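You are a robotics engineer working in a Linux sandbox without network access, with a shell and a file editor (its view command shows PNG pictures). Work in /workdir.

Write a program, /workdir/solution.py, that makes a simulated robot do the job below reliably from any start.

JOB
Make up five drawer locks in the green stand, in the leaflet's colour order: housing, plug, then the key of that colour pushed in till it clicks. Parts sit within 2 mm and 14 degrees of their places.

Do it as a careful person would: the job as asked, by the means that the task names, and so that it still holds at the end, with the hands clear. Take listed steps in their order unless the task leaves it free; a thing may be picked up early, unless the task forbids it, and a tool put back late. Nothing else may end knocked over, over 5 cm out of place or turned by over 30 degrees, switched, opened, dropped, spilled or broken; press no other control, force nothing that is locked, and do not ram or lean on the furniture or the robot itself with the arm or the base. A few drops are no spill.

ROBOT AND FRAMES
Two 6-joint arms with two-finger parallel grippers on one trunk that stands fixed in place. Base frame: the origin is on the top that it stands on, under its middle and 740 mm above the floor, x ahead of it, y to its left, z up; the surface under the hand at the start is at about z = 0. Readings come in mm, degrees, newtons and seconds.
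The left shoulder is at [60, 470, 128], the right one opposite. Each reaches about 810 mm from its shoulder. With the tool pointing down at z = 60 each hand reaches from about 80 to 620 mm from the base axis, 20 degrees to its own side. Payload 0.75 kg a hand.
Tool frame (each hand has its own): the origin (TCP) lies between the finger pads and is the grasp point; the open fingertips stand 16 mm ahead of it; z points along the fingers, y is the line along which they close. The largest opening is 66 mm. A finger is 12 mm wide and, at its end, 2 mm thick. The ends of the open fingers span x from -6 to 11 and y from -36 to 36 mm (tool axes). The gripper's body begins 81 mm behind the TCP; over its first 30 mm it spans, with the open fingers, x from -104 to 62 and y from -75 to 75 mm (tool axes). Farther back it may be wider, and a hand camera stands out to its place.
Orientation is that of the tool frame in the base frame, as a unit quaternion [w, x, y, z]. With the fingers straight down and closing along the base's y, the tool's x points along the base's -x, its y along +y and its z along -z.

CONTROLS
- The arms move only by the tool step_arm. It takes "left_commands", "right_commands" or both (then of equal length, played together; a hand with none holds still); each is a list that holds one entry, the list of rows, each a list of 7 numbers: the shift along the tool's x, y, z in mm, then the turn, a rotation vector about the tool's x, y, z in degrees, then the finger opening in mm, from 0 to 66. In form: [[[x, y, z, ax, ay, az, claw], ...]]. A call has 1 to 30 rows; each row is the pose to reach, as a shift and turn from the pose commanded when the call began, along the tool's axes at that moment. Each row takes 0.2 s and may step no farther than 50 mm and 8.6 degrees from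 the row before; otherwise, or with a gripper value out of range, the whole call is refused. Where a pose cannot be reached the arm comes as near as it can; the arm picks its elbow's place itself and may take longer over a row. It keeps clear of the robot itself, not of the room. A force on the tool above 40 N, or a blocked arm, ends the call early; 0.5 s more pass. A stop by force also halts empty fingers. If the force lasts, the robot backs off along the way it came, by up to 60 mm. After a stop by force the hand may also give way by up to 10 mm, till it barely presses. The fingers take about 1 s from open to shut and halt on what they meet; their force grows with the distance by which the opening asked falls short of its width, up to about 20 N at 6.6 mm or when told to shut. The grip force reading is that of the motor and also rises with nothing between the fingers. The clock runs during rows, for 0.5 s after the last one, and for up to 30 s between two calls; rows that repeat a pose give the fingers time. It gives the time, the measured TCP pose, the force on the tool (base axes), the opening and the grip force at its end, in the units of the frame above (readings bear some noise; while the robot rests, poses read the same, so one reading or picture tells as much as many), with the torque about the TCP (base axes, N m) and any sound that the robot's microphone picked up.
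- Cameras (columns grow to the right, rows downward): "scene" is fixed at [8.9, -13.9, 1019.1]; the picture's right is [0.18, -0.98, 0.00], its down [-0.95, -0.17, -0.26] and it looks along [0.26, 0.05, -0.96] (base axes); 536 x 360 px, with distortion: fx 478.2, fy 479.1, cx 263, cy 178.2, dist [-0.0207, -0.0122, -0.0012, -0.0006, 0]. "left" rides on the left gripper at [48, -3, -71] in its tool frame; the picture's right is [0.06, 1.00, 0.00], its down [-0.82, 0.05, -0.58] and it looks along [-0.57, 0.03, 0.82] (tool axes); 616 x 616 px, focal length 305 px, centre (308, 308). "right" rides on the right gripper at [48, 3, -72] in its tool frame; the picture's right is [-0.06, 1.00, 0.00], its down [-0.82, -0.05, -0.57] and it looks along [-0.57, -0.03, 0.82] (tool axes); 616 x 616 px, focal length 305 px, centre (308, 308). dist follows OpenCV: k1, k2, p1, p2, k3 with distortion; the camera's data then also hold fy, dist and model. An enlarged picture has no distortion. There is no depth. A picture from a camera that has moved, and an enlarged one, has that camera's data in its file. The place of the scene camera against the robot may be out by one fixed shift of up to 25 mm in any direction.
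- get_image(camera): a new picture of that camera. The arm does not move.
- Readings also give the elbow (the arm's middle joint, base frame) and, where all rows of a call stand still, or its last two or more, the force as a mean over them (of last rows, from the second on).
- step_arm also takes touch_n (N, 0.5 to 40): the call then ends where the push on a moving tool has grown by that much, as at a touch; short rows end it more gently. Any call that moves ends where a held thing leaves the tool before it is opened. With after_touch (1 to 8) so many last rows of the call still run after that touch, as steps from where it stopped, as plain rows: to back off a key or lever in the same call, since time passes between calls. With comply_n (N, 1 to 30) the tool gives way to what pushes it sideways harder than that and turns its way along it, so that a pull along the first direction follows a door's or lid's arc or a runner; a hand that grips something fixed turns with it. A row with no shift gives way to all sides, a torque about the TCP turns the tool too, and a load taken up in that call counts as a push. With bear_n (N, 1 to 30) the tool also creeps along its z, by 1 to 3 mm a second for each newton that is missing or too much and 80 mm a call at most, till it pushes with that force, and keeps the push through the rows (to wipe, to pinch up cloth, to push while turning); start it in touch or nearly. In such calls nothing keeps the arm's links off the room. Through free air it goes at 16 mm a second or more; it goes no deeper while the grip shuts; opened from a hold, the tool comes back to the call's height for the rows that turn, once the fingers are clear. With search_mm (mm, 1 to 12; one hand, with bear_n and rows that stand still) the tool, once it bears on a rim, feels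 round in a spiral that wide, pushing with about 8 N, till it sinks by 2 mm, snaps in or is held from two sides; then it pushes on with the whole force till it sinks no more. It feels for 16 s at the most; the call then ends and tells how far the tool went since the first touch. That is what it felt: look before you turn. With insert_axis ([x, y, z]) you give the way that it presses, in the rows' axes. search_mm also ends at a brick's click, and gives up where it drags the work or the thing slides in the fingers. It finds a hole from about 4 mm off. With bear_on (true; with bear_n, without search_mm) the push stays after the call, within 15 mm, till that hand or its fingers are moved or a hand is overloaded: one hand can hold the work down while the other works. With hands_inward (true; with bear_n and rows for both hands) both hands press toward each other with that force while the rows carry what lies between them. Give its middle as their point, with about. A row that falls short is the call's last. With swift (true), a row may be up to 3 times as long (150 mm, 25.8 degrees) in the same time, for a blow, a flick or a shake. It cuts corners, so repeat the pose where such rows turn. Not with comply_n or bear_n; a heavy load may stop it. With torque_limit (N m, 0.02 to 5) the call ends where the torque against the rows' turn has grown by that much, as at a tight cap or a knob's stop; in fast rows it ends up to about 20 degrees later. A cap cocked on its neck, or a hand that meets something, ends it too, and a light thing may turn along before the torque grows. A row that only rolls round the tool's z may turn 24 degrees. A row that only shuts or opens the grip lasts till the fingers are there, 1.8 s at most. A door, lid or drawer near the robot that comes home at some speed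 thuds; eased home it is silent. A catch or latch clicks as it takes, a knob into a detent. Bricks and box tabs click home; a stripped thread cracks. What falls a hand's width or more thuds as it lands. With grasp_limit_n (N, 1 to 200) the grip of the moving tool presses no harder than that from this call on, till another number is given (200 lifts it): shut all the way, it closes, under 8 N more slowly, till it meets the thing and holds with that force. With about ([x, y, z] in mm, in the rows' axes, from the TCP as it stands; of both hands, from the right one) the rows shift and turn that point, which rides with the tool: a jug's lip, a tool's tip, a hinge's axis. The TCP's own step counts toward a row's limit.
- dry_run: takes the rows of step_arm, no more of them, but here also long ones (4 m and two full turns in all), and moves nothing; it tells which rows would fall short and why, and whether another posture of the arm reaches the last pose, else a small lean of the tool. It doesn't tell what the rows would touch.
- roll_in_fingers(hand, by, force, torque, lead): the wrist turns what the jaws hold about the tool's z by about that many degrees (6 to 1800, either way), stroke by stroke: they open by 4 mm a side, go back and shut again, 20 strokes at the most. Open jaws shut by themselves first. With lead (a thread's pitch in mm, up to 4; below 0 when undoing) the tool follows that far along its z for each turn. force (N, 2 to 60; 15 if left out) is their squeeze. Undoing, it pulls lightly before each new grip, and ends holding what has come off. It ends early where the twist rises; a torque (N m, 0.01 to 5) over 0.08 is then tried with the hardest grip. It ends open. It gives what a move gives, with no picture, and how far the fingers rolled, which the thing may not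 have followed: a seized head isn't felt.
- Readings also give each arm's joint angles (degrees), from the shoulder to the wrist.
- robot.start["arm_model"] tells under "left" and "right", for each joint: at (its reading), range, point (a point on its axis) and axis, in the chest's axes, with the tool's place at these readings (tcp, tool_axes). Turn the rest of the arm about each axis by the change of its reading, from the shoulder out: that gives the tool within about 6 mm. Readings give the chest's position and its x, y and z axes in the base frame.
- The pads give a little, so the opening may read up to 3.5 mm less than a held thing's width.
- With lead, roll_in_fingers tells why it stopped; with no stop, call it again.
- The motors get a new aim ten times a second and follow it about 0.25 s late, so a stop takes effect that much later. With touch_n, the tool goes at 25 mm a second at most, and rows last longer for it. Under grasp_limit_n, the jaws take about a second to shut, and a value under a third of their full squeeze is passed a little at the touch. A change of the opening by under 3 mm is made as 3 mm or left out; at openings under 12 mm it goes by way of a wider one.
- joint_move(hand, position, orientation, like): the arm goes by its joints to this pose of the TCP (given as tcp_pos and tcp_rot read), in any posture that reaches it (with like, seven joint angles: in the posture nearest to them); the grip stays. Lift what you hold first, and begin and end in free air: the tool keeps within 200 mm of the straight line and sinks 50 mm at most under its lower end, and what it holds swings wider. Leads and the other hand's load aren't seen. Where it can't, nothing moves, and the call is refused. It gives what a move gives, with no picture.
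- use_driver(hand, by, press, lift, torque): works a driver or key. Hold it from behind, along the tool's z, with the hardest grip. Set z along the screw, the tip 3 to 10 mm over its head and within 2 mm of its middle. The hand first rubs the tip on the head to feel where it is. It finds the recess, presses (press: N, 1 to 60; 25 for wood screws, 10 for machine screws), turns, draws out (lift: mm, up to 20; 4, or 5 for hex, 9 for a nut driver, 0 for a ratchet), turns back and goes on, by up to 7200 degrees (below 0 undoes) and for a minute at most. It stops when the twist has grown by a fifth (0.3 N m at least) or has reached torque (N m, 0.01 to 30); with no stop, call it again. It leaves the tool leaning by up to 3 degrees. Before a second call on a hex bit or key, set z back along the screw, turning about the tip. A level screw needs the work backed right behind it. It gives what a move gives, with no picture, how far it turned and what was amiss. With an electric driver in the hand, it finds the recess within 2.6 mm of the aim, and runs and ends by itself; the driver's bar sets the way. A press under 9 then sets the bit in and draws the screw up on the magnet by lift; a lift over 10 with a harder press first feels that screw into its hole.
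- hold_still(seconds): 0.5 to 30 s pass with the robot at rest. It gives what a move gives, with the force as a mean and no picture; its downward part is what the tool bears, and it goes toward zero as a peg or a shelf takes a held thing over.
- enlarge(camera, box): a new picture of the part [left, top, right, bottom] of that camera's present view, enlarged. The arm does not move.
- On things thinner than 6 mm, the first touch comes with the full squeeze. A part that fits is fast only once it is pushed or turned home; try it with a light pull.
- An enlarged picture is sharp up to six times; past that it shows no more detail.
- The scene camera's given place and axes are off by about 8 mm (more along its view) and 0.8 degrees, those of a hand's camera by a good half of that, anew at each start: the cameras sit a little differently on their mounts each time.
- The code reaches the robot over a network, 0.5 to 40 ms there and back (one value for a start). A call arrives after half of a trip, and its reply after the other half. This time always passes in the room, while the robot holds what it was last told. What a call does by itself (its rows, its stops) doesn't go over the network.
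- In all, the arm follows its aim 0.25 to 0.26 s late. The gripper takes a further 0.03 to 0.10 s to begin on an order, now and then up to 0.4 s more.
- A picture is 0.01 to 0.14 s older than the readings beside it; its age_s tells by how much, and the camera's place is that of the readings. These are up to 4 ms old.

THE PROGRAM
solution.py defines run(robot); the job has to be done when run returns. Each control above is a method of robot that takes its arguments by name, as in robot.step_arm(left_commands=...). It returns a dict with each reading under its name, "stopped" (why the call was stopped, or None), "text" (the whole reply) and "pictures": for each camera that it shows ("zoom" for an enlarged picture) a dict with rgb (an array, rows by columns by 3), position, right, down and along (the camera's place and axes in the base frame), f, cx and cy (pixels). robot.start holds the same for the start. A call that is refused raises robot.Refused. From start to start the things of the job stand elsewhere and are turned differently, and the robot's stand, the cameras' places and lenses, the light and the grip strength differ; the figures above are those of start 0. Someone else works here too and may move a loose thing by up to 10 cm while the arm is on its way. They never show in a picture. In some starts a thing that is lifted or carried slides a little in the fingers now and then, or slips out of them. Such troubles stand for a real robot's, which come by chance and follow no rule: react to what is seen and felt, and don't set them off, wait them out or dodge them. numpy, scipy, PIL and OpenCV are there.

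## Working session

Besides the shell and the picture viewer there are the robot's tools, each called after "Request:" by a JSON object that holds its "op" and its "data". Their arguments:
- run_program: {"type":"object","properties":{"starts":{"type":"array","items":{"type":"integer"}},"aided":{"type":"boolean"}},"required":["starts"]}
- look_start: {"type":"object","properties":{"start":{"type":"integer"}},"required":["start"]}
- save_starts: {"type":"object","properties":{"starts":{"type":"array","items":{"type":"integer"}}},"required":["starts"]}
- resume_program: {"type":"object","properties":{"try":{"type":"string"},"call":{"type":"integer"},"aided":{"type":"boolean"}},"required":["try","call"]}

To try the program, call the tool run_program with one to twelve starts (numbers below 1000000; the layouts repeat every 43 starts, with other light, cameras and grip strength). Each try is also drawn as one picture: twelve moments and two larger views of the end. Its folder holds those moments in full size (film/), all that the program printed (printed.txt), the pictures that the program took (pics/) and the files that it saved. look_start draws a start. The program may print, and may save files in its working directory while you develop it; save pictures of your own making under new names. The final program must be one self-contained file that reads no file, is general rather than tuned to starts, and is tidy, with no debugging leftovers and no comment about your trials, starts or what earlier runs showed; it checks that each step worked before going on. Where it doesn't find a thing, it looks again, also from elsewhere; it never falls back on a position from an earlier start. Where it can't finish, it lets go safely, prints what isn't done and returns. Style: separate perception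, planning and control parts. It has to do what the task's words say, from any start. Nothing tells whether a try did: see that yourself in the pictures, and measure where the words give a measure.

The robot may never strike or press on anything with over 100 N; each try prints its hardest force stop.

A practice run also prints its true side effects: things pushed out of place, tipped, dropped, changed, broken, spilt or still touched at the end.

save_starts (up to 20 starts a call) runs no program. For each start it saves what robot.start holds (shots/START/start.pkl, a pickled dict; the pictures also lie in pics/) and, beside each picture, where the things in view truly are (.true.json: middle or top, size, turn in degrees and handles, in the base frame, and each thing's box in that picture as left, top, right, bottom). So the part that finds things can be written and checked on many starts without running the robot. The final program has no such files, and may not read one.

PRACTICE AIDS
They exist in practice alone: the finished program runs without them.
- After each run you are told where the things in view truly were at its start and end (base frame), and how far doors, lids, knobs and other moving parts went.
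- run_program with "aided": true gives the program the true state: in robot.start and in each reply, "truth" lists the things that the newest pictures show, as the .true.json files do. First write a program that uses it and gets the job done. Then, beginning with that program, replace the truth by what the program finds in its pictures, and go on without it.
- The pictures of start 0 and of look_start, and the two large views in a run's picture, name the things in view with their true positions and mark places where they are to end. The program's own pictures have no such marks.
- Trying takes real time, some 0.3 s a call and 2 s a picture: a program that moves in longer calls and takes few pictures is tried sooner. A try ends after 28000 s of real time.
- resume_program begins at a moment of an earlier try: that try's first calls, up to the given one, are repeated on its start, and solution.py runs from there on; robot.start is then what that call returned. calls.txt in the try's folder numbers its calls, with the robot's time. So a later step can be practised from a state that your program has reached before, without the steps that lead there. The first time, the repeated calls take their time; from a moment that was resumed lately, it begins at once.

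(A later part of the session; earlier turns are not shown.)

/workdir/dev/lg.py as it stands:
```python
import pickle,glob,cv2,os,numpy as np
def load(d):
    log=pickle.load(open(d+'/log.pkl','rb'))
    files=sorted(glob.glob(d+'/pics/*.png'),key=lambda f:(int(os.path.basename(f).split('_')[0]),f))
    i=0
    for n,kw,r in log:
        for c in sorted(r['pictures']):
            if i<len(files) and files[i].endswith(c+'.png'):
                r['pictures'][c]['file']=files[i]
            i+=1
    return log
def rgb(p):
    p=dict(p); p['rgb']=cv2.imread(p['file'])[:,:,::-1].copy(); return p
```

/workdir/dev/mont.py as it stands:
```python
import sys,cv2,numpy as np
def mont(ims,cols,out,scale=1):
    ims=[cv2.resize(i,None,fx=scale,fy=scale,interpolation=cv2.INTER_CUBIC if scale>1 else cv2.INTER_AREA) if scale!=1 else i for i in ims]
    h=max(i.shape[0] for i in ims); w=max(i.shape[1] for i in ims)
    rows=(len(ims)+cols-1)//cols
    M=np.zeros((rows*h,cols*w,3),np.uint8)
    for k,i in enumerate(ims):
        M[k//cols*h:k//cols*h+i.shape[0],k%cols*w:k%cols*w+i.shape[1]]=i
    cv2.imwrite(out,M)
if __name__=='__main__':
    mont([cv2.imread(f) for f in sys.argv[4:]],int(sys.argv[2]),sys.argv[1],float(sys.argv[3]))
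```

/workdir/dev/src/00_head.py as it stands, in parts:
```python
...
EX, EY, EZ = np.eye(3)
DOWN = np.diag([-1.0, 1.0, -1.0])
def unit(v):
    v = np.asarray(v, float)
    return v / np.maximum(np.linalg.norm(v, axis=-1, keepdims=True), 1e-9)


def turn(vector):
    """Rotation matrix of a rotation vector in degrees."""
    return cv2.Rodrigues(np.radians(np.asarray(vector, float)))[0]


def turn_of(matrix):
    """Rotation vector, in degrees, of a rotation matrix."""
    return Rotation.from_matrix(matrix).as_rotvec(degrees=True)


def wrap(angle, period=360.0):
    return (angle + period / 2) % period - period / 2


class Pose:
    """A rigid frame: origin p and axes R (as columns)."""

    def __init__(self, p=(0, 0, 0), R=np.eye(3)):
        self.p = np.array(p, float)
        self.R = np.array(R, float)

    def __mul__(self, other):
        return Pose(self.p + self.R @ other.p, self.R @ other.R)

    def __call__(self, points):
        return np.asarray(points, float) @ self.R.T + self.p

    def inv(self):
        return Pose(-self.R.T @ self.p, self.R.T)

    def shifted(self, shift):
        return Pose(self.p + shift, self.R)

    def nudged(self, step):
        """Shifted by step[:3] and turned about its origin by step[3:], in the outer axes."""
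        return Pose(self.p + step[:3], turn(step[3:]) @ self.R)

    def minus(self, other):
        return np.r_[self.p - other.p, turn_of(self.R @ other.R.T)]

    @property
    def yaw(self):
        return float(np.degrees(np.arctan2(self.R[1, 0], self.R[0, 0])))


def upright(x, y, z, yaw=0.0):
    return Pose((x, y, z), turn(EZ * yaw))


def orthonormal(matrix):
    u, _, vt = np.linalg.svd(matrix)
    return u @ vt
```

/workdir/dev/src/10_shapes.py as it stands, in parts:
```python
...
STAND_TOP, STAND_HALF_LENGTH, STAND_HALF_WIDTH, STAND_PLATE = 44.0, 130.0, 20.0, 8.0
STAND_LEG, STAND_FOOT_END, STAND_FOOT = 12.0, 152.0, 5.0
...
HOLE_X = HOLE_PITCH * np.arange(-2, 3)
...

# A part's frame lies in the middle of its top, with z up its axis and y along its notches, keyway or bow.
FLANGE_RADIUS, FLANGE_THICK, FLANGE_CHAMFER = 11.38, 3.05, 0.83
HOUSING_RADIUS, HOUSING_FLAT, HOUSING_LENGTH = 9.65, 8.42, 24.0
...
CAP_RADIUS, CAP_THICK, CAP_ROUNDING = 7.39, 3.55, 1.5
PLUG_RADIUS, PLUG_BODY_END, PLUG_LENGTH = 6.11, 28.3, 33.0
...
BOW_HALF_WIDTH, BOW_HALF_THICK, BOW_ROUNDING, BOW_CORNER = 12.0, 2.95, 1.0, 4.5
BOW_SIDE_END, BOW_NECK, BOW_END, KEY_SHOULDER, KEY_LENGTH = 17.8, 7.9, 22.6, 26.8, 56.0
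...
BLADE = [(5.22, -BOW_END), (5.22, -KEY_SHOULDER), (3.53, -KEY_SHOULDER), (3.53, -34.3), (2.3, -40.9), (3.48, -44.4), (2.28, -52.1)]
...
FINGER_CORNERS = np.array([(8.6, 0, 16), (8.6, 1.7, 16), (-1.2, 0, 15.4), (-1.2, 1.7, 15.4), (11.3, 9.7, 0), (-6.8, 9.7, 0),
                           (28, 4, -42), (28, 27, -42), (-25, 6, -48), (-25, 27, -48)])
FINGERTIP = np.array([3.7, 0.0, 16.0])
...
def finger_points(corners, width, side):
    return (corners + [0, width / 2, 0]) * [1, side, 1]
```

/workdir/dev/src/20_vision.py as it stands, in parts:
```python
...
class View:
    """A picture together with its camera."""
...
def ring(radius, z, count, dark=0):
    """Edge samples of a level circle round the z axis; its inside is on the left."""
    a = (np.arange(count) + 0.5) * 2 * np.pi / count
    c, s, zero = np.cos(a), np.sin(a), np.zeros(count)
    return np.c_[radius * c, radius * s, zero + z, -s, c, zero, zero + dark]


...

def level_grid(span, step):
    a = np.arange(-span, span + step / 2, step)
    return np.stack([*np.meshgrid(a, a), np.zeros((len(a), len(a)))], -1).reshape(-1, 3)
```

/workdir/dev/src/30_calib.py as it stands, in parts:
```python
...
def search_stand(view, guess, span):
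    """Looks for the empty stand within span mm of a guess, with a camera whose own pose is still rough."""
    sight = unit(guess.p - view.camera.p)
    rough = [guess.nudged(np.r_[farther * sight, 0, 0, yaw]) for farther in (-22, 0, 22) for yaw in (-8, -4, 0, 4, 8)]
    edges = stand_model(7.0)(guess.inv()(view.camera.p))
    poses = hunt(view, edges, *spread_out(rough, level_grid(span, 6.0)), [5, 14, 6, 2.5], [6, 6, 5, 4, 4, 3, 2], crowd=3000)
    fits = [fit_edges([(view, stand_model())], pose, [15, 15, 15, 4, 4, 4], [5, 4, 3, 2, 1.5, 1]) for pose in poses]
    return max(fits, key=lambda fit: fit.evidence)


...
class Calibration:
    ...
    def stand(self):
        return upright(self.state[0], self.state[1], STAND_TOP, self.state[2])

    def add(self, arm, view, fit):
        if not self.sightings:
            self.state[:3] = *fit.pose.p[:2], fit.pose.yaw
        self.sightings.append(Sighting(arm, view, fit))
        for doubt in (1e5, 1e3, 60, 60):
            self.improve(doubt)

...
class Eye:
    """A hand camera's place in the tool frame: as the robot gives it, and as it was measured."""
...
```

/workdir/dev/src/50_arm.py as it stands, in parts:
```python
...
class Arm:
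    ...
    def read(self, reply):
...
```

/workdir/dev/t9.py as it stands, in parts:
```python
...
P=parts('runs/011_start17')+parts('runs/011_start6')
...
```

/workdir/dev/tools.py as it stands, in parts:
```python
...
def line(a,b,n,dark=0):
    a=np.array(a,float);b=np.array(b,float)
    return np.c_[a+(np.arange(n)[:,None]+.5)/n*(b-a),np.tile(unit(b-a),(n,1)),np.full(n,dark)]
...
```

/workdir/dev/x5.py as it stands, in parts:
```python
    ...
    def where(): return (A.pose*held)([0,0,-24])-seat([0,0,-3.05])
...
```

View /workdir/view/m1.png

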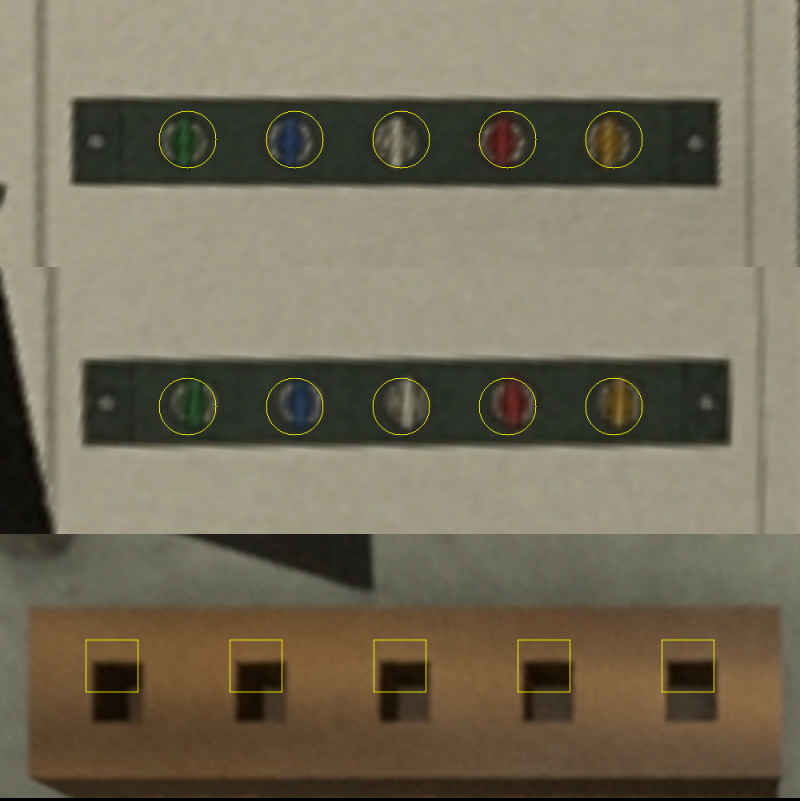

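```bash
cd /workdir; cp -r dev/src dev/src_old; python3 - <<'E'
import re
p='dev/src/00_head.py'; s=open(p).read()
a=s.index('def turn(vector)'); b=s.index('def turn_of')
s=s[:a]+'''def turn(vector):
    """Rotation matrices of rotation vectors in degrees."""
    vector = np.radians(np.asarray(vector, float))
    if vector.ndim == 1:
        return cv2.Rodrigues(vector)[0]
    return Rotation.from_rotvec(vector.reshape(-1, 3)).as_matrix().reshape(*vector.shape, 3)


def about(axis, angles):
    return turn(np.multiply.outer(angles, axis))


def angle_about(axis, a, b):
    """The turn round an axis, in degrees, that takes the direction a to b."""
    return np.degrees(np.arctan2(np.cross(a, b) @ axis, (a * b).sum(-1) - (a @ axis) * (b @ axis)))


def apply(matrix, vector):
    return (matrix @ vector[..., None])[..., 0]


def flipped(matrix):
    return np.swapaxes(matrix, -1, -2)


'''+s[b:]
a=s.index('class Pose'); b=s.index('    def shifted')
s=s[:a]+'''class Pose:
    """A rigid frame, or an array of them: origin p and axes R (as columns)."""

    def __init__(self, p=(0, 0, 0), R=np.eye(3)):
        self.p, self.R = np.array(p, float), np.array(R, float)
        if self.p.shape != self.R.shape[:-1]:
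            self.p, self.R = self.p + 0 * self.R[..., 0], self.R + 0 * self.p[..., None]

    @staticmethod
    def join(poses):
        return Pose(np.vstack([pose.p.reshape(-1, 3) for pose in poses]), np.vstack([pose.R.reshape(-1, 3, 3) for pose in poses]))

    def __getitem__(self, index):
        return Pose(self.p[index], self.R[index])

    def __len__(self):
        return len(self.p)

    def __mul__(self, other):
        return Pose(self.p + apply(self.R, other.p), self.R @ other.R)

    def __call__(self, points):
        points = np.asarray(points, float)
        return points @ flipped(self.R) + (self.p if points.ndim == 1 else self.p[..., None, :])

    def inv(self):
        return Pose(-apply(flipped(self.R), self.p), flipped(self.R))

'''+s[b:]
s=s.replace("        return float(np.degrees(np.arctan2(self.R[1, 0], self.R[0, 0])))","        return np.degrees(np.arctan2(self.R[..., 1, 0], self.R[..., 0, 0]))")
s=s.replace("return Pose((x, y, z), turn(EZ * yaw))","return Pose((x, y, z), about(EZ, yaw))")
s+='''

def slant(direction):
    """Degrees by which a direction departs from straight up."""
    return np.degrees(np.arccos(np.clip(direction[..., 2], -1, 1)))


def level_grid(xs, ys):
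    return np.stack([*np.meshgrid(xs, ys), np.zeros((len(ys), len(xs)))], -1).reshape(-1, 3)


def square_grid(span, step):
    return level_grid(*[np.arange(-span, span + step / 2, step)] * 2)


class Solid:
    """An obstacle: a box with these half sides, whose outline round its z axis is widened by a radius."""

    def __init__(self, pose, half, radius=0.0):
        self.pose, self.half, self.radius = pose, np.array(half, float), radius
        self.corners = pose((self.half + [radius, radius, 0]) * [(x, y, z) for x in (1, -1) for y in (1, -1) for z in (1, -1)])

    def distance(self, points):
        out = np.abs((points - self.pose.p) @ self.pose.R) - self.half
        side = np.hypot(*np.maximum(out[:, :2], 0).T) + np.minimum(out[:, :2].max(1), 0) - self.radius
        return np.hypot(np.maximum(side, 0), np.maximum(out[:, 2], 0)) + np.minimum(np.maximum(side, out[:, 2]), 0)


def block(pose, low, high):
    return Solid(pose * Pose(np.add(low, high) / 2), np.subtract(high, low) / 2)
'''
open(p,'w').write(s)
p='dev/src/20_vision.py'; s=open(p).read()
a=s.index('\n\ndef level_grid'); s=s[:a]
open(p,'w').write(s)
p='dev/src/30_calib.py'; s=open(p).read(); s=s.replace('level_grid(span, 6.0)','square_grid(span, 6.0)'); open(p,'w').write(s)
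p='dev/src/10_shapes.py'; s=open(p).read()
s=s.replace('''# A part's frame lies''','''# The shell board, the plug holder and the key holder; a board's frame lies in the middle of its top.
BOARD_HALF_LENGTH, BOARD_HALF_WIDTH, BOARD_HEIGHTS, POCKET, POCKET_PITCH = 95.0, 22.0, (12.0, 24.0, 32.0), (6.2, 7.5), 36.0
KEY_HOLDER_TOP = 59.0

# The leaflet's frame lies in the middle of its lower edge, with y up its face; the bar is the stand as drawn from above.
LEAFLET_HALF_WIDTH, LEAFLET_HEIGHT, LEAFLET_LEAN = 210.0, 300.0, Pose((0, 0, 3), turn(60 * EX))
LEAFLET_BAR, LEAFLET_BAR_HALF, LEAFLET_SCALE = Pose((135.2, 63.9, 0)), (60.8, 7.9), 0.4

# A part's frame lies''')
s+='''

def hand_spheres(opening):
    """Spheres that fill the gripper and the wrist, as rows of centre in the tool frame and radius."""
    z = np.array([-70, -57, -45, -35, -26, -18, -11, -5, 0, 4, 8, 12, 16.0])
    back, front, inner, outer = (np.interp(z, [-70, -45, 0, 16], side) for side in
                                 ([-18, -25, -6.8, -1.2], [18, 28, 11.3, 8.6], [5, 4, 0, 0], [28, 27, 9.7, 1.7]))
    fingers = [np.c_[x, side * (y + opening / 2), z, 0.08 * (16 - z)]
               for x in (back, (back + front) / 2, front) for y in (inner, outer) for side in (1, -1)]
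    rail = [(x, y, -86, 17) for x in (-15, 15) for y in np.linspace(-66, 66, 8)]
    body = [(54, 0, -79, 17), (38, 0, -98, 20), (-90, 0, -114, 28), (-60, 0, -114, 28), (0, 0, -125, 42), (0, 0, -165, 42), (0, 0, -200, 45)]
    return np.vstack([*fingers, rail, body])
'''
open(p,'w').write(s)
E
cat > dev/src/27_kinds.py <<'E'


# ---------------------------------------------------------------- perception: kinds of parts and the state of the table


class Kind:
    """What is known of one kind of part.

    rests are its poses on a level support at the origin, by name; drums fill it, as radius, top and bottom;
    width is what the fingers hold, pads are the depths under its top at which they may hold it;
    seat is the height of its top over the stand when it is home, and entry how far it then reaches into what takes it.
    """

    def __init__(self, name, model, drums, width, pads, rests, seat, entry):
        self.name, self.model, self.drums, self.width, self.pads = name, model, drums, width, pads
        self.rests, self.seat, self.entry = rests, seat, entry
        self.length = -drums[-1][2]
        self.middle = -EZ * self.length / 2

    def hull(self, margin=0.0):
        if self is KEY:
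            return np.array([(x * (BOW_HALF_THICK + margin), y * (r + margin), z) for x in (1, -1) for y in (1, -1)
                             for r, top, bottom in self.drums for z in (top + margin, bottom - margin)])
        return np.vstack([ring(r + margin, z, 16)[:, :3] for r, top, bottom in self.drums for z in (top + margin, bottom - margin)])

    def solids(self, pose):
        return [block(pose, (-BOW_HALF_THICK, -r, bottom), (BOW_HALF_THICK, r, top)) if self is KEY else
                Solid(pose * Pose((0, 0, (top + bottom) / 2)), (0, 0, (top - bottom) / 2), r) for r, top, bottom in self.drums]


def lying(length, height, slope, roll):
    """A part on its side, with its middle at that height and its top toward +x."""
    return Pose((0, 0, height), about(EY, 90.0 - slope) @ about(EZ, roll)) * Pose((0, 0, length / 2))


HOUSING = Kind("housing", housing_model, [(FLANGE_RADIUS, 0, -FLANGE_THICK), (HOUSING_RADIUS, -FLANGE_THICK, -HOUSING_LENGTH)],
               2 * FLANGE_RADIUS, (1.7, 19.0),
               {"standing": [Pose((0, 0, HOUSING_LENGTH))], "inverted": [Pose(R=DOWN)],
                "lying": [lying(HOUSING_LENGTH, 10.0, 8, 0), lying(HOUSING_LENGTH, 10.5, 5, 60), lying(HOUSING_LENGTH, 10.5, 5, 120)]},
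               FLANGE_THICK, HOUSING_LENGTH - FLANGE_THICK)
PLUG = Kind("plug", plug_model, [(CAP_RADIUS, 0, -PLUG_BODY_END), (3.8, -PLUG_BODY_END, -PLUG_LENGTH)],
            2 * CAP_RADIUS, (1.7, 24.0),
            {"standing": [upright(0, 0, PLUG_LENGTH, yaw) for yaw in (0, 180)], "inverted": [Pose(R=DOWN)],
             "lying": [lying(PLUG_LENGTH, 6.7 + 0.7 * (roll % 180 > 0), 3 * (roll % 180 == 0), roll) for roll in (0, 90, 180, 270)]},
            HOUSING.seat + CAP_THICK, PLUG_LENGTH - CAP_THICK)
KEY = Kind("key", key_model, [(BOW_HALF_WIDTH, 0, -BOW_END), (BLADE[2][0], -BOW_END, -KEY_LENGTH)],
           2 * BOW_HALF_WIDTH, (10.0,),
           {"standing": [Pose((0, 0, KEY_HOLDER_TOP))], "lying": [lying(KEY_LENGTH, BOW_HALF_THICK, 0, 0)]},
           PLUG.seat + KEY_SHOULDER, KEY_LENGTH - KEY_SHOULDER)
KINDS = (HOUSING, PLUG, KEY)


class Part:
    def __init__(self, kind, pose, colour=None):
        self.kind, self.pose, self.colour = kind, pose, colour
        self.failures = 0

    @property
    def middle(self):
        return self.pose(self.kind.middle)

    @property
    def standing(self):
        return slant(self.pose.R[:, 2]) < 30


class Lock:
    """One of the stand's five places; parts holds the poses, in the stand's frame, of what is home there."""

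    def __init__(self, index, colour):
        self.index, self.colour, self.parts = index, colour, {}

    def seat(self, kind):
        """Where a part of this kind belongs, in the stand's frame."""
        if kind is HOUSING:
            return Pose((HOLE_X[self.index], 0, kind.seat))
        under = self.parts[KINDS[KINDS.index(kind) - 1]]
        return upright(*under.p[:2], kind.seat, under.yaw)


class World:
    """Where the things on the table are."""

    def __init__(self, bases):
        self.stand, self.leaflet = None, None
        self.boards, self.parts, self.locks = [], [], []
        self.robot = [Solid(Pose((0, 0, 400)), (0, 0, 400), 25), Solid(Pose((0, 0, 15)), (0, 0, 15), 58)]
        for x, y, _ in bases:
            self.robot += [Solid(Pose((x, y, 10)), (0, 0, 10), 103), Solid(Pose((x, y, 60)), (0, 0, 60), 58)]

    def furniture(self):
        if self.leaflet is None:
            solids = [block(upright(360, -70, 0, -90) * LEAFLET_LEAN, (-330, 0, -200), (330, LEAFLET_HEIGHT, 0))]
        else:
            solids = [block(self.leaflet, (-LEAFLET_HALF_WIDTH, -3, -170), (LEAFLET_HALF_WIDTH, LEAFLET_HEIGHT, 0))]
        return self.robot + solids

    def supports(self):
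        """The stand and the boards, filled down to the table."""
        solids = [block(board, (-BOARD_HALF_LENGTH, -BOARD_HALF_WIDTH, -board.p[2]), (BOARD_HALF_LENGTH, BOARD_HALF_WIDTH, 0))
                  for board in self.boards]
        if self.stand is not None:
            solids += [block(self.stand, (-x, -STAND_HALF_WIDTH, -STAND_TOP), (x, STAND_HALF_WIDTH, top))
                       for x, top in ((STAND_HALF_LENGTH, 0), (STAND_FOOT_END, STAND_FOOT + 3 - STAND_TOP))]
        return solids

    def seated(self):
        return [Part(kind, self.stand * pose, lock.colour) for lock in self.locks for kind, pose in lock.parts.items()]

    def solids(self, without=None):
        parts = [part for part in self.parts + self.seated() if part is not without]
        return self.furniture() + self.supports() + [solid for part in parts for solid in part.kind.solids(part.pose)]

    def floors(self, point, margin):
        """Heights of the supports within a margin of a point, seen from above; the table unless they cover it well."""
        gaps = [(solid.corners[:, 2].max(), Solid(solid.pose, [*solid.half[:2], 1e3]).distance(point[None])[0]) for solid in self.supports()]
        heights = [height for height, gap in gaps if gap < margin]
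        return heights if any(gap < -margin for _, gap in gaps) else heights + [0.0]
E
cat > dev/src/40_kin.py <<'E'


# ---------------------------------------------------------------- planning: kinematics and clearance

JOINTS = [0, 1, 3, 4, 5, 6]


class Chain:
    """Kinematics of one arm, from the model that the robot gives of itself."""

    def __init__(self, start, side):
        model = start["arm_model"][side]
        chest = Pose(start["chest position"], orthonormal(np.array(start["chest axes"]).T))
        self.rest = np.array(model["at"])[JOINTS]
        self.low, self.high = np.array(model["range"])[JOINTS].T
        self.points = chest(np.array(model["point"])[JOINTS])
        self.axes = unit(np.array(model["axis"])[JOINTS] @ chest.R.T)
        self.tool = chest * Pose(model["tcp"], orthonormal(np.array(model["tool_axes"]).T))

    def links(self, q):
        """The tool's pose, the joints' axes and a point on each of them."""
        R, t, axes, points = np.eye(3), np.zeros(3), [], []
        for j in range(6):
            axes.append(R @ self.axes[j] + 0 * q[..., :1])
            points.append(R @ self.points[j] + t + 0 * q[..., :1])
            R = R @ about(self.axes[j], q[..., j] - self.rest[j])
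            t = points[j] - R @ self.points[j]
        return Pose(t, R) * self.tool, np.stack(axes, -2), np.stack(points, -2)

    def pose(self, q):
        return self.links(q)[0]

    def jacobian(self, q):
        tool, axes, points = self.links(q)
        return tool, np.vstack([np.radians(np.cross(axes, tool.p - points)).T, axes.T])

    def solve(self, goal, seed):
        """The joint angles next to a seed that give a pose, or None."""
        q = np.array(seed, float)
        for _ in range(30):
            tool, jac = self.jacobian(q)
            step = np.linalg.solve(jac.T @ jac + 1e-4 * np.eye(6), jac.T @ goal.minus(tool))
            q += step * min(1.0, 25.0 / max(np.abs(step).max(), 1e-9))
            if np.abs(step).max() < 2e-3:
                return q
        return None

    def reach(self, goals):
        """Joint angles for poses in the arm's usual posture; NaN for a pose that is out of reach."""
        axes, (_, shoulder, elbow, _, wrist, _) = self.axes, self.points
        upper, fore = elbow - shoulder, wrist - elbow
        aim = goals(self.tool.inv()(wrist)) - shoulder
        cosine = ((aim ** 2).sum(-1) - upper @ upper - fore @ fore) / (2 * np.linalg.norm(upper) * np.linalg.norm(fore))

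        def bend(axis, a, b, cosine):
            now = angle_about(axis, a, b)
            return np.sign(now) * np.degrees(np.arccos(np.clip(cosine, -1, 1))) - now

        d0, d2 = angle_about(axes[0], wrist - shoulder, aim), bend(axes[2], upper, fore, cosine)
        d1 = angle_about(axes[1], upper + about(axes[2], d2) @ fore, apply(about(axes[0], -d0), aim))
        rest = flipped(about(axes[0], d0) @ about(axes[1], d1) @ about(axes[2], d2)) @ goals.R @ self.tool.R.T
        d4 = bend(axes[4], axes[3], axes[5], rest @ axes[5] @ axes[3])
        d3 = angle_about(axes[3], about(axes[4], d4) @ axes[5], rest @ axes[5])
        d5 = angle_about(axes[5], axes[4], flipped(about(axes[3], d3) @ about(axes[4], d4)) @ rest @ axes[4])
        q = wrap(self.rest + np.stack([d0, d1, d2, d3, d4, d5], -1))
        good = (np.abs(cosine) < 1) & np.all((q > self.low + 4) & (q < self.high - 4), -1)
        return np.where(good[..., None], q, np.nan)

    def strain(self, q):
        """A cost for postures near a straight or folded elbow, a straight wrist or a joint's end."""
        shortfalls = [(q[..., 2], 50, 14), (-q[..., 2], -145, -168), (q[..., 4], 35, 14), (-np.abs(q[..., 3]), -70, -130),
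                      (np.minimum(q - self.low, self.high - q).min(-1), 16, 5)]
        cost = 0.02 * np.abs(q[..., 5])
        for value, easy, worst in shortfalls:
            share = np.maximum((easy - value) / (easy - worst), 0)
            cost = cost + np.where(share < 1, 40 * share ** 2, np.inf)
        return np.nan_to_num(cost, nan=np.inf, posinf=np.inf)


def clearance(centres, radii, solids, limit):
    """For each row of spheres, the least gap to any solid, up to a limit."""
    gaps = np.full(centres.shape[:2], float(limit))
    x, y, z = np.ascontiguousarray(np.moveaxis(centres, -1, 0), np.float32)
    for solid in solids:
        low, high, margin = solid.corners.min(0), solid.corners.max(0), np.float32(radii + limit)
        near = (z < high[2] + margin) & (x > low[0] - margin) & (x < high[0] + margin) & (y > low[1] - margin) & (y < high[1] + margin)
        rows, columns = np.nonzero(near)
        gaps[rows, columns] = np.minimum(gaps[rows, columns], solid.distance(centres[rows, columns]) - radii[columns])
    return gaps.min(1)


def arm_clearance(chain, q, spheres, solids, limit, table=0.0):
    """The least gap between the forearm or some spheres on the tool and the solids or the table, for each posture."""
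    gaps = []
    for first in range(0, len(q), 1000):
        tool, _, points = chain.links(q[first:first + 1000])
        forearm = points[:, 4:5] + np.linspace(0.15, 0.9, 6)[:, None] * (points[:, 2:3] - points[:, 4:5])
        centres, radii = np.concatenate([tool(spheres[:, :3]), forearm], 1), np.r_[spheres[:, 3], [40] * 6]
        gaps.append(np.minimum(clearance(centres, radii, solids, limit), (centres[..., 2] - radii).min(1) - table))
    return np.concatenate(gaps) if gaps else np.zeros(0)
E
cat > dev/t19.py <<'E'
from tools import *
import pickle,time
st=pickle.load(open('shots/0/start.pkl','rb'))
for side in ('left','right'):
    c=Chain(st,side); rng=np.random.default_rng(0)
    q=rng.uniform([-90,-40,20,-90,15,-160],[90,50,130,90,110,160],(2000,6)); P=c.pose(q); t=time.time(); q2=c.reach(P); t=time.time()-t
    e=np.abs(q2-q).max(1); print(side,np.isnan(e).mean(),np.nanpercentile(e,[50,90,99]),t, c.reach(P[0]),q[0],c.strain(q2[:8]))
E
rm dev/src/50_arm.py; python3 dev/t19.py
```

```text
left 0.021 [  0.01   0.04 193.45] 0.0030908584594726562 [ 24.67 -15.74  24.57 -87.04  92.26 132.12] [ 24.65 -15.72  24.51 -87.03  92.26 132.08] [25.84  3.95  0.27 23.25  4.    8.32  1.14  0.79]
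right 0.0205 [  0.03   0.1  193.21] 0.0028095245361328125 [ 24.63 -15.66  24.37 -87.    92.26 132.01] [ 24.65 -15.72  24.51 -87.03  92.26 132.08] [26.13  3.96  0.26 23.27  4.01  8.33  1.14  0.79]
```

```bash
cd /workdir; cat > dev/src/45_plan.py <<'E'


# ---------------------------------------------------------------- planning: grasps, places and routes

PAD_DEPTH, OPENING_MARGIN, HOVER, REGRASP_COST = 5.5, 9.0, 40.0, 50.0


def grasps_of(kind):
    """Poses of the tool in a part's frame: the fingers close across its axis and may lean about that line."""
    leans = np.array([0, 10, 20, 28, 35, 42, 49, 56, 70, 90.0])
    leans = np.r_[leans, -leans[1:]]
    grasps = []
    for depth, ahead in zip(kind.pads, (leans, 180 + leans[np.abs(leans) > 45], )[:1] + (np.r_[180, 180 + leans[np.abs(leans) > 30]],)):
        R = about(EZ, np.arange(0, 360.0, 180 if kind is KEY else 15))[:, None] @ DOWN @ about(EY, ahead)
        grasps.append(Pose(-depth * EZ, R) * Pose(PAD_DEPTH * EZ - FINGERTIP))
    return Pose.join(grasps)


def clear_of_floor(kind, tools, floor):
    """How far tools must rise for their open fingertips to clear a floor."""
    tips = np.vstack([finger_points(FINGER_CORNERS[:4], kind.width + OPENING_MARGIN, side) for side in (1, -1)])
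    return np.maximum(floor + 1.2 - tools(tips)[..., 2].min(-1), 0)


def hold_costs(arm, kind, tools, floor, solids, most_rise):
    """What it costs an arm to have its tool at each of these poses round a part; infinite where it can't be done."""
    lean, roll = slant(-tools.R[..., 2]), np.abs(tools.R[..., 2, 1])
    costs = np.where((lean < 59) & (roll < 0.3), 0.2 * lean + 3 * (lean / 40) ** 4 + 40 * roll, np.inf)
    usable = np.isfinite(costs)
    tools = tools[usable]
    rise = clear_of_floor(kind, tools, floor)
    tools = tools.shifted(rise[:, None] * EZ)
    codes = np.round(np.c_[tools.p, 50 * tools.R.reshape(-1, 9)] + 0.123) @ np.exp(np.arange(12))
    _, first, same = np.unique(codes, return_index=True, return_inverse=True)
    tools = tools[first]
    q = arm.chain.reach(tools)
    extra = arm.chain.strain(q) + 0.3 * arm.chain.strain(arm.chain.reach(tools.shifted(EZ * (HOVER + 5))))
    extra += np.where(rise[first] < most_rise, rise[first], np.inf)
    reached = np.isfinite(extra)
    gaps = arm_clearance(arm.chain, q[reached], hand_spheres(kind.width + OPENING_MARGIN), solids, 8.0, table=-3.0)
    extra[reached] += np.where(gaps > 0.8, 45 * (1 - gaps / 8.0) ** 2, np.inf)
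    costs[usable] += extra[same]
    return costs


def squared_up(pose, across):
    """A round part's pose, rolled about its own axis till its y is as near as can be to a direction."""
    return pose * upright(0, 0, 0, angle_about(EZ, EY, pose.R.T @ across))


def free_spots(solids, count=26):
    """Places on the table, spread over its middle, with room round them; and that room."""
    spots = level_grid(np.arange(100, 431, 10.0), np.arange(-260, 301, 10.0))
    column = spots[:, None] + np.array([5.0, 30.0, 60.0])[:, None] * EZ
    room = clearance(column, np.zeros(3), solids, 75)
    liking, chosen = np.where(room > 33, room - 0.12 * np.abs(spots[:, 1]) - 0.05 * np.abs(spots[:, 0] - 230), -np.inf), []
    while len(chosen) < count and np.isfinite(liking.max()):
        chosen.append(liking.argmax())
        liking[np.linalg.norm(spots - spots[chosen[-1]], axis=1) < 55] = -np.inf
    return spots[chosen], room[chosen]


class Plan:
    """The cheapest way of one part to its seat: directly, or set down and taken anew on the way."""

    def __init__(self, world, arms, part, lock):
        self.world, self.arms, self.part, self.kind = world, arms, part, part.kind
        self.solids = world.solids(without=part)
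        self.grasps = grasps_of(self.kind)
        self.seats = world.stand * lock.seat(self.kind) * upright(0, 0, 0, np.array([0.0, 180.0]))
        self.seat_floor = STAND_TOP + {HOUSING: 0.0, PLUG: HOUSING.seat, KEY: PLUG.seat}[self.kind]
        self.to_seat = np.array([self.seat_costs(arm, self.grasps).min(0) for arm in arms])
        self.rests = self.onward = None

    def seat_costs(self, arm, grasps):
        tools = self.seats[:, None] * grasps
        lean = slant(-tools.R[..., 2])
        costs = hold_costs(arm, self.kind, tools, self.seat_floor, self.solids, 10.0)
        if self.kind is KEY:
            return costs
        return costs + np.where(lean < 37, 0.4 * lean, np.inf) + 6 * np.abs(tools.R[..., 1] @ self.world.stand.R[:, 1])

    def rest_costs(self, arm, rests, grasps):
        return hold_costs(arm, self.kind, rests[:, None] * grasps, 0.0, self.solids, 7.0 if self.kind is KEY else 4.0)

    def weigh_rests(self):
        """Finds poses on the table at which the part could wait, and what the way on from each would cost."""
        shapes = [] if self.kind is KEY else self.kind.rests["standing"][:1]
        if self.kind is KEY or not self.part.standing:
            shapes += [self.kind.rests["lying"][0] * upright(0, 0, 0, roll) for roll in (0, 180)]
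        spots, room = free_spots(self.solids)
        places = Pose(spots[:, None], about(EZ, np.arange(0, 360.0, 30)))
        self.rests = Pose.join([places * shape for shape in shapes])
        toll = REGRASP_COST + np.tile(np.repeat(0.4 * (75 - room), 12), len(shapes)) + 0.2 * slant(self.rests.R[..., 2])
        table = np.stack([self.rest_costs(arm, self.rests, self.grasps) for arm in self.arms], 1)
        exits = self.to_seat
        for _ in range(3):
            self.onward = toll + (table + exits).min((1, 2), initial=np.inf)
            exits = np.minimum(self.to_seat, (table + self.onward[:, None, None]).min(0, initial=np.inf))
        self.exits = exits

    def pick(self, near=None, shunned=()):
        """Cost, arm and tool pose of the best grasp; near is an arm that should keep its posture if it can."""
        pose = self.part.pose
        if self.kind is not KEY and abs(pose.R[2, 2]) < 0.5:
            pose = squared_up(pose, np.cross(EZ, pose.R[:, 2]))
        tools, floor = pose * self.grasps, pose(self.kind.hull())[:, 2].min()
        floor = max(floor, 0.0) if floor > 3 else 0.0
        costs = np.array([hold_costs(arm, self.kind, tools, floor, self.solids, 7.0 if self.kind is KEY else 4.0) for arm in self.arms])
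        for k, arm in enumerate(self.arms):
            if arm is near:
                costs[k] -= 12 * np.exp(-(np.linalg.norm(tools.R - arm.pose.R, axis=(1, 2)) / 0.25) ** 2)
            for R in shunned:
                costs[k] += 15 * np.exp(-(np.linalg.norm(tools.R - R, axis=(1, 2)) / 0.6) ** 2)
        if self.rests is None and (costs + self.to_seat).min() > costs.min() + REGRASP_COST:
            self.weigh_rests()
        costs += self.to_seat if self.rests is None else self.exits
        k, g = np.unravel_index(costs.argmin(), costs.shape)
        return costs[k, g], self.arms[k], tools[g].shifted(EZ * clear_of_floor(self.kind, tools[g], floor))

    def place(self, arm, held):
        """For a part held thus in the tool frame: its goal, whether that is its seat, and the held pose to use."""
        costs = self.seat_costs(arm, Pose.join([held.inv()]))[:, 0]
        options = [(costs.min(), self.seats[costs.argmin()], True, held)]
        if self.rests is None and costs.min() > REGRASP_COST + 15:
            self.weigh_rests()
        if self.rests is not None and len(self.rests):
            level = held if self.kind is KEY else squared_up(held, EY)
            standing = self.rests.R[:, 2, 2] > 0.9
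            for chosen, pose in ((standing, held), (~standing, level)):
                if chosen.any():
                    rests = self.rests[chosen]
                    costs = self.rest_costs(arm, rests, Pose.join([pose.inv()]))[:, 0] + np.minimum(self.onward[chosen], 1e3)
                    options.append((costs.min(), rests[costs.argmin()], False, pose))
        return min(options, key=lambda option: option[0])


def vantage(arms, target, distance, solids, yaw=0.0, side=None, above=25.0):
    """Arm and joint angles from which a hand camera has a point in the clear band over its fingers.

    The line of sight is as near as can be to straight down, or to the direction side; the hand's yaw near the one given.
    """
    wanted = -EZ if side is None else unit(side)
    leans = level_grid(*[np.array([-40, -28, -18, -9, 0, 9, 18, 28, 40.0])] * 2)
    yaws = np.arange(-180, 180.0, 20)
    costs = (0.7 * np.linalg.norm(leans, axis=1)[:, None] + 0.2 * np.abs(yaws)).ravel()
    options = []
    for arm in arms:
        sight = arm.eye.pose.R @ about(EX, above) @ EZ
        aimed = Rotation.align_vectors([wanted, about(EZ, yaw) @ EY], [sight, EY], [1e3, 1])[0].as_matrix()
        R = (turn(leans)[:, None] @ about(wanted, yaws) @ aimed).reshape(-1, 3, 3)
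        q = arm.chain.reach(Pose(target, R) * Pose(-arm.eye.pose.p - distance * sight))
        total = costs + 0.5 * arm.chain.strain(q)
        best = [k for k in np.argsort(total)[:300] if np.isfinite(total[k])]
        free = arm_clearance(arm.chain, q[best], hand_spheres(66.0), solids, 30.0) > 25
        options += [(total[k], arm, q[k]) for k in np.array(best, int)[free][:1]]
    return min(options, key=lambda option: option[0])[1:] if options else (None, None)


def route(chain, start, end, spheres, solids):
    """Joint angles along a way between two postures, arched as little as keeps it clear."""
    t = np.linspace(0, 1, 41)[:, None]
    best = -np.inf, None
    for back, up in ((0, 0), (3, 2), (6, 4), (12, 0), (10, 8), (20, 0), (16, 14), (30, -10), (30, 10), (45, -10)):
        path = start + t * (end - start) + np.sin(np.pi * t).clip(0) ** 0.6 * [0, -back, -up, 0, back + up, 0]
        path[1:-1] = np.clip(path[1:-1], chain.low + 4 + 8 * np.eye(6)[2], chain.high - 4)
        gaps = arm_clearance(chain, path, spheres, solids, 25.0)
        gone = np.r_[0, np.linalg.norm(np.diff(chain.pose(path).p, axis=0), axis=1).cumsum()]
        spare = (gaps - np.minimum(22, np.minimum(gaps[0] + 0.2 * gone, gaps[-1] + 0.2 * (gone[-1] - gone)))).min()
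        if spare > best[0]:
            best = spare, path
        if spare > -2:
            break
    return best[1]
E
python3 - <<'E'
p='dev/src/45_plan.py'; s=open(p).read()
s=s.replace("""    for depth, ahead in zip(kind.pads, (leans, 180 + leans[np.abs(leans) > 45], )[:1] + (np.r_[180, 180 + leans[np.abs(leans) > 30]],)):""",
"""    for depth, ahead in zip(kind.pads, (leans, 180 + leans[np.abs(leans) > 30])):""")
open(p,'w').write(s)
p='dev/src/10_shapes.py'; s=open(p).read()
s=s.replace("""    rail = [(x, y, -86, 17) for x in (-15, 15) for y in np.linspace(-66, 66, 8)]
    body = [(54, 0, -79, 17), (38, 0, -98, 20), (-90, 0, -114, 28), (-60, 0, -114, 28), (0, 0, -125, 42), (0, 0, -165, 42), (0, 0, -200, 45)]""",
"""    rail = [(x, y, -86, 22) for x in (-14, 14) for y in np.linspace(-64, 64, 7)]
    body = [(54, 0, -79, 21), (38, 0, -98, 24), (-88, 0, -113, 33), (-58, 0, -113, 33), (0, 0, -125, 46), (0, 0, -165, 46), (0, 0, -200, 50)]""")
open(p,'w').write(s)
E
cat > dev/t20.py <<'E'
from tools import *
import pickle,time
class FA:
    def __init__(s,st,side):
        s.side=side; s.chain=Chain(st,side); s.pose=s.chain.tool
        s.eye=Eye(s.chain.tool.inv()*View(st['pictures'][side]).camera)
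def truth_all(s):
    T={}
    for k in (s,s+43):
        for f in glob.glob('shots/%d/pics/*.true.json'%k):
            d=json.load(open(f)); d=d if isinstance(d,list) else [v for v in d.values() if isinstance(v,list)][0]
            for t in d: T[t['name'],tuple(np.round(np.array(t.get('centre',t.get('middle')))/5))]=t
    return list(T.values())
ORDER=['green','blue','white','red','yellow']
def world_of(s,arms,flip=0):
    W=World([a.chain.points[0] for a in arms]); sx,sy=pickle.load(open('dev/stands.pkl','rb'))[s][:2]
    W.stand=upright(sx,sy,44,-90); W.locks=[Lock(k,c) for k,c in enumerate(ORDER)]
    for t in truth_all(s):
        n=t['name']; c=t['centre']
        if n=='leaflet': W.leaflet=upright(*c[:2],0,t['yaw'])*Pose((0,-96.5,0))*LEAFLET_LEAN
        elif 'holder' in n or 'board' in n: W.boards.append(upright(*c[:2],t['size'][2],t['yaw']))
        elif 'carton' not in n:
            kind=HOUSING if 'housing' in n else PLUG if 'plug' in n else KEY
            pose=upright(*c[:2],t['foot_top_z'][1],t['yaw']) if t['tilt']<20 else upright(*c[:2],0,t['yaw']+flip)*kind.rests['lying'][0]
            W.parts.append(Part(kind,pose,n.split('-')[0].split()[0]))
    return W
def sim(s,flip=0):
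    st=pickle.load(open('shots/%d/start.pkl'%s,'rb')); arms=[FA(st,'left'),FA(st,'right')]; W=world_of(s,arms,flip); out=''
    for kind in KINDS:
        for lock in W.locks:
            c=[p for p in W.parts if p.kind is kind and (kind is HOUSING or p.colour==lock.colour)]
            out+=' '
            if c:
                part=max(c,key=lambda p:p.pose.p[1])
                for k in range(4):
                    P=Plan(W,arms,part,lock); cost,arm,tool=P.pick()
                    if not np.isfinite(cost): out+='XXX'; break
                    c2,goal,seat,held=P.place(arm,tool.inv()*part.pose)
                    out+='%s%s%d'%('' if part.standing else '_',arm.side[0],slant(-tool.R[:,2])+.5)+('(%d)'%cost if cost>75 and k==0 else '')
                    if seat: break
                    part.pose=goal; out+='>'
                W.parts.remove(part)
            else: out+='?'
            lock.parts[kind]=lock.seat(kind)
        out+=' |'
    return out
if __name__=='__main__':
    for s in eval(sys.argv[1]):
        t=time.time(); print(s,sim(s,int(sys.argv[2]) if len(sys.argv)>2 else 0),'%.0fs'%(time.time()-t),flush=True)
E
python3 -c "
import pickle;print(str(pickle.load(open('dev/stands.pkl','rb')))[:200])"; head -c 300 shots/0/pics/000_scene.true.json; python3 dev/t20.py "[0,1,17]"
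```

```text
{0: (array([313.77556546, -80.5119719 ,  43.99993083]), -90.00577121897014), 1: (array([262.87911535,  16.74694956,  44.00011635]), -90.55285400914136), 2: (array([315.6773046 , -81.67624324,  44.0002
{"time_s": 0.0, "things": [{"name": "drawer lock housing", "centre": [330.0, 357.0, 12.0], "size": [23.0, 23.0, 24.0], "yaw": 151.0, "tilt": 0, "foot_top_z": [0.0, 24.0], "box": [121, 133, 133, 146]}, {"name": "green-capped plug", "centre": [205.0, 242.0, 17.0], "size": [15.0, 15.0, 33.0], "yaw": -1Traceback (most recent call last):
  File "/workdir/dev/t20.py", line 49, in <module>
    t=time.time(); print(s,sim(s,int(sys.argv[2]) if len(sys.argv)>2 else 0),'%.0fs'%(time.time()-t),flush=True)
                           ~~~^^^^^^^^^^^^^^^^^^^^^^^^^^^^^^^^^^^^^^^^^^^^^^
  File "/workdir/dev/t20.py", line 28, in sim
    st=pickle.load(open('shots/%d/start.pkl'%s,'rb')); arms=[FA(st,'left'),FA(st,'right')]; W=world_of(s,arms,flip); out=''
                                                                                              ~~~~~~~~^^^^^^^^^^^^^
  File "/workdir/dev/t20.py", line 17, in world_of
    W.stand=upright(sx,sy,44,-90); W.locks=[Lock(k,c) for k,c in enumerate(ORDER)]
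            ~~~~~~~^^^^^^^^^^^^^^
  File "/workdir/dev/src/00_head.py", line 94, in upright
    return Pose((x, y, z), about(EZ, yaw))
  File "/workdir/dev/src/00_head.py", line 54, in __init__
    self.p, self.R = np.array(p, float), np.array(R, float)
                     ~~~~~~~~^^^^^^^^^^
ValueError: setting an array element with a sequence. The requested array has an inhomogeneous shape after 1 dimensions. The detected shape was (3,) + inhomogeneous part.
```

```bash
cd /workdir; sed -i "s/\[s\]\[:2\]/[s][0][:2]/" dev/t20.py; export OMP_NUM_THREADS=1 OPENBLAS_NUM_THREADS=1; (python3 dev/t20.py "range(0,43,2)" > /tmp/a.txt 2>&1 & python3 dev/t20.py "range(1,43,2)" > /tmp/b.txt 2>&1; wait); cat /tmp/a.txt /tmp/b.txt | sort -n
```

```text
0  l0 l0 XXX r0 XXX | l0 XXX XXX r0 l0(89)>r0 | r0 r0 r0 r0 r0 | 3s
1  l0 l0 l0 l0 l10 | l0 l0 XXX l0 l10 | r20 r10 r0 r0 r0 | 3s
2  l0 l0 r0 r0 XXX | l0 XXX XXX XXX _l3(189)>_r52 | r0 r0 r0 r0 r0 | 6s
3  l20 XXX l20 XXX XXX | l10 l10 XXX r20 l10 | XXX ? XXX XXX XXX | 5s
4  l0 l0 l0 l0 r0 | l10 r0 _l45(147)>l0 r0 r0 | r0 r0 r0 r0 r0 | 4s
5  l0 l0 l0 l0 _l40(122)>r0 | l0 l0 r20 r0 r0 | r0 r0 r0 r0 r0 | 7s
6  l0 _l40(118)>l0 l0 l0 r0 | l0 l0 _l38(131)>r0 l0 l0 | r20 r10 r0 r0 r0 | 7s
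7  l35(119)>l0 _l42(140)>l0 XXX l0 XXX | l0 XXX l0 r0 l20 | r28 r10 r0 r0 r0 | 6s
8  l0 l0 XXX XXX r20 | l10 _l15(233)>_r52 r0 r0 l35(87) | r0 r0 r0 r0 r0 | 9s
9  l0 l0 l0 r0 r0 | r0 l0 r0 r0 l28(76) | r0 r0 r0 r0 r0 | 2s
10  l0 l0 l0 XXX l0 | XXX XXX l0 XXX l0 | l35 r28 r10 r0 r0 | 1s
11  l0 l0 l0 l20 XXX | l0 l0 l0 l10 r0 | r10 r0 r0 r0 r0 | 4s
12  l0 l0 XXX r0 r0 | l0 XXX l20 XXX l20(98)>r0 | XXX r10 XXX XXX XXX | 4s
13  l0 l0 l0 r10 r0 | l0 l0 r10 l10 l20 | r10 ? ? r0 ? | 4s
14  l0 l0 XXX r0 ? | l0 XXX l20 l28 l0(88)>r0 | XXX XXX XXX XXX XXX | 3s
15  l0 l0 r0 l20 r0 | l0 l0 l10 r0 l28(75) | r0 r0 r0 r0 r0 | 4s
16  l0 l0 l0 l0 l20(78) | l0 XXX l0 l10 XXX | r35 r28 r10 r0 r0 | 3s
17  l0 _l47(141)>l0 r0 r10 r28(81) | l0 l0 l10 r0 _l52(117) | r0 r0 r0 r0 r0 | 11s
18  l35(109)>l0 l0 r0 XXX XXX | l0 l0 l20 r0(77) XXX | XXX r10 XXX XXX r20 | 3s
19  l0 l0 l28(107)>r0 XXX _l42(229)>_l40>r0 | l0 XXX l20 r10 XXX | r0 r0 r0 r0 r0 | 13s
20  l0 l0 XXX r0 l0 | l0 l10 l0 l0 l0 | r28 r20 r10 r0 r0 | 1s
21  l0 l0 r10 r0 r0 | l0 l0 l10 r10 l0(89)>r0 | r0 ? r0 r0 r0 | 5s
22  l0 l0 l0 l0 XXX | XXX l0 l0 XXX XXX | r35 r20 r10 r0 r0 | 1s
23  XXX r0 XXX XXX r0 | XXX l0 l20 l28 XXX | XXX XXX XXX XXX XXX | 4s
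24  _l8(186)>_l40>r0 l0 r0 r0 XXX | r0 XXX r20 XXX l10(97)>r0 | XXX XXX XXX XXX XXX | 8s
25  l0 l0 XXX r28(78) XXX | l0 l0 l20 XXX _l3(190)>_r52 | r0 r0 r0 r0 r28 | 11s
26  l0 _l26(155)>r0 r0 XXX XXX | l0 l10 XXX r20 l0(91)>r0 | r0 r0 r0 r0 r0 | 6s
27  l0 l0 l0 r0 r0 | l0 l0 l0 l10 r20 | r10 r0 r0 r0 r0 | 4s
28  l0 XXX l20 XXX XXX | l0 l0 XXX r0 l0(88)>r0 | r0 r0 r0 r0 r0 | 3s
29  XXX XXX XXX XXX XXX | l20 l20 l20 XXX XXX | XXX XXX XXX XXX XXX | 12s
30  l0 l0 l0 l10 r0 | l0 XXX l0 l10 r20 | r10 r0 r0 r0 r0 | 3s
31  l0 l0 l20(82) l0 l10 | _l23(214)>_l52 l0 _l38(132)>l0 l0 l10 | r20 r0 r0 r0 r0 | 10s
32  l0 l0 r0 r0 r0 | l0 l0 l10 r0 r10 | r0 ? r0 r0 ? | 1s
33  l0 l0 XXX r20 XXX | l0 l0 l10 XXX XXX | XXX XXX XXX XXX XXX | 2s
34  l0 l28(79) l0 r0 r0 | XXX l0 l0 _l34(158)>r0 r0 | XXX r20 XXX XXX XXX | 4s
35  l0 l0 XXX XXX r0 | l0 l0 r0 l10 l20 | XXX r20 XXX XXX XXX | 3s
36  l0 l0 l0 r0 r0 | l0 l0 l0 l10 XXX | XXX XXX XXX XXX XXX | 3s
37  l0 l0 XXX r0 XXX | l0 l0 r0 l0 l10 | r20 r10 r0 r0 r0 | 1s
38  l0 l0 l0 XXX XXX | l20 l0 l0 l0 l0 | l28 r20 r10 r0 r0 | 3s
39  l0 l0 l20 l20 r0 | l0 l0 r10 r0 l35(87) | r0 r0 r0 r0 r0 | 3s
40  l0 l0 XXX XXX r0 | XXX l10 XXX l28 r0 | r0 r0 r0 r0 r0 | 2s
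41  l0 l0 l0 r10 r0 | l0 l0 l0 l10 r10 | r10 ? r0 r0 r0 | 2s
42  l0 l0 XXX r0 r20(80) | l0 XXX ? l10 XXX | r10 r0 r0 r0 r0 | 3s
```

```bash
cd /workdir; python3 - <<'E'
p='dev/src/45_plan.py'; s=open(p).read()
a=s.index("        exits = self.to_seat\n"); b=s.index("    def pick(")
s=s[:a]+'''        seatable = ((self.rests.R[:, 2, 2] > 0.9) | (self.kind is KEY))[:, None, None]
        self.to_rest = np.full(self.to_seat.shape, np.inf)
        for _ in range(3):
            exits = np.where(seatable, np.minimum(self.to_seat, self.to_rest), self.to_rest)
            self.onward = toll + (table + exits).min((1, 2), initial=np.inf)
            self.to_rest = (table + self.onward[:, None, None]).min(0, initial=np.inf)

'''+s[b:]
s=s.replace("self.rests = self.onward = None","self.rests = self.onward = None\n        self.to_rest = np.inf")
s=s.replace("""        if self.rests is None and (costs + self.to_seat).min() > costs.min() + REGRASP_COST:
            self.weigh_rests()
        costs += self.to_seat if self.rests is None else self.exits
""","""        to_seat = self.to_seat if self.part.standing or self.kind is KEY else np.inf
        if self.rests is None and (costs + to_seat).min() > costs.min() + REGRASP_COST:
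            self.weigh_rests()
        costs += np.minimum(to_seat, self.to_rest)
""")
open(p,'w').write(s)
E
sed -i "s/^    return W$/    if W.leaflet is None: W.leaflet=upright(520,-100,0,-90)*LEAFLET_LEAN\n    return W/" dev/t20.py; export OMP_NUM_THREADS=1 OPENBLAS_NUM_THREADS=1; (python3 dev/t20.py "range(0,43,2)" > /tmp/a.txt 2>&1 & python3 dev/t20.py "range(1,43,2)" > /tmp/b.txt 2>&1; wait); cat /tmp/a.txt /tmp/b.txt | sort -n | grep -E "XXX|_"
```

```text
2  l0 l0 r0 r0 r10 | l0 l0 l20 r0 _l38(131)>r0 | r0 r0 r0 r0 r0 | 5s
4  l0 l0 l0 l0 r0 | l10 r0 _l45(147)>l0 r0 r0 | r0 r0 r0 r0 r0 | 4s
5  l0 l0 l0 l0 _l40(115)>r0 | l0 l0 r20 r0 r0 | r0 r0 r0 r0 r0 | 5s
6  l0 _l40(118)>l0 l0 l0 r0 | l0 l0 _l38(131)>r0 l0 l0 | r20 r10 r0 r0 r0 | 6s
7  l0 _l42(140)>l0 l0 l0 l20 | l0 l0 l0 r0 l20 | r28 r10 r0 r0 r0 | 6s
8  l0 l0 l20 r0 r20 | l0 _l15(252)>_r38>r0 r0 r0 l35(87) | r0 r0 r0 r0 r0 | 10s
10  l0 l0 l0 l0 l0 | l0 l0 l0 XXX l0 | l35 r28 r10 r0 r0 | 1s
17  l0 _l47(141)>l0 r0 r10 r28(81) | l0 l0 l10 r0 _l45(133)>r0 | r0 r0 r0 r0 r0 | 7s
19  l0 l0 l20 l28 _l42(229)>_l40>r0 | l0 l0 r20 r10 r0 | r0 r0 r0 r0 r0 | 9s
22  l0 l0 l0 l0 l0 | l10 l0 l0 l0 XXX | r35 r20 r10 r0 r0 | 1s
23  XXX r0 r20 r0 r0 | l0 l0 l20 l28 l0(88)>r0 | r0 r0 r0 r0 r0 | 4s
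24  _l8(186)>_l40>r0 l0 r0 r0 r0 | r0 l0 r20 r10 l0(96)>r0 | r0 r0 r0 r0 r0 | 8s
25  l0 l0 r10 r28(78) r0 | l0 l0 l20 l28 _l3(214)>_r45>r0 | r0 r0 r0 r0 r0 | 9s
26  l0 _l26(155)>r0 r0 r0 r0 | l0 l0 r10 r20 l0(88)>r0 | r0 r0 r0 r0 r0 | 5s
29  l0 l0 l0 l0 l0 | l0 l0 l0 l0 XXX | r42(180)>_l48 r56(96) r35 r28 r10 | 1s
30  l0 l0 l0 l10 r0 | l0 XXX l0 l10 r20 | r10 r0 r0 r0 r0 | 3s
31  l0 l0 l0 l0 l10 | _l23(238)>_r45>l0 l0 _l38(130)>r0 l0 l10 | r20 r0 r0 r0 r0 | 8s
34  l0 l0 l0 r0 r0 | l0 l0 l0 _l34(157)>r0 r0 | r10 r0 r0 r0 r0 | 3s
37  l0 l0 _l17(242)>_l40>r0 r0 l10 | l0 l0 r0 l0 l10 | r20 r10 r0 r0 r0 | 7s
```

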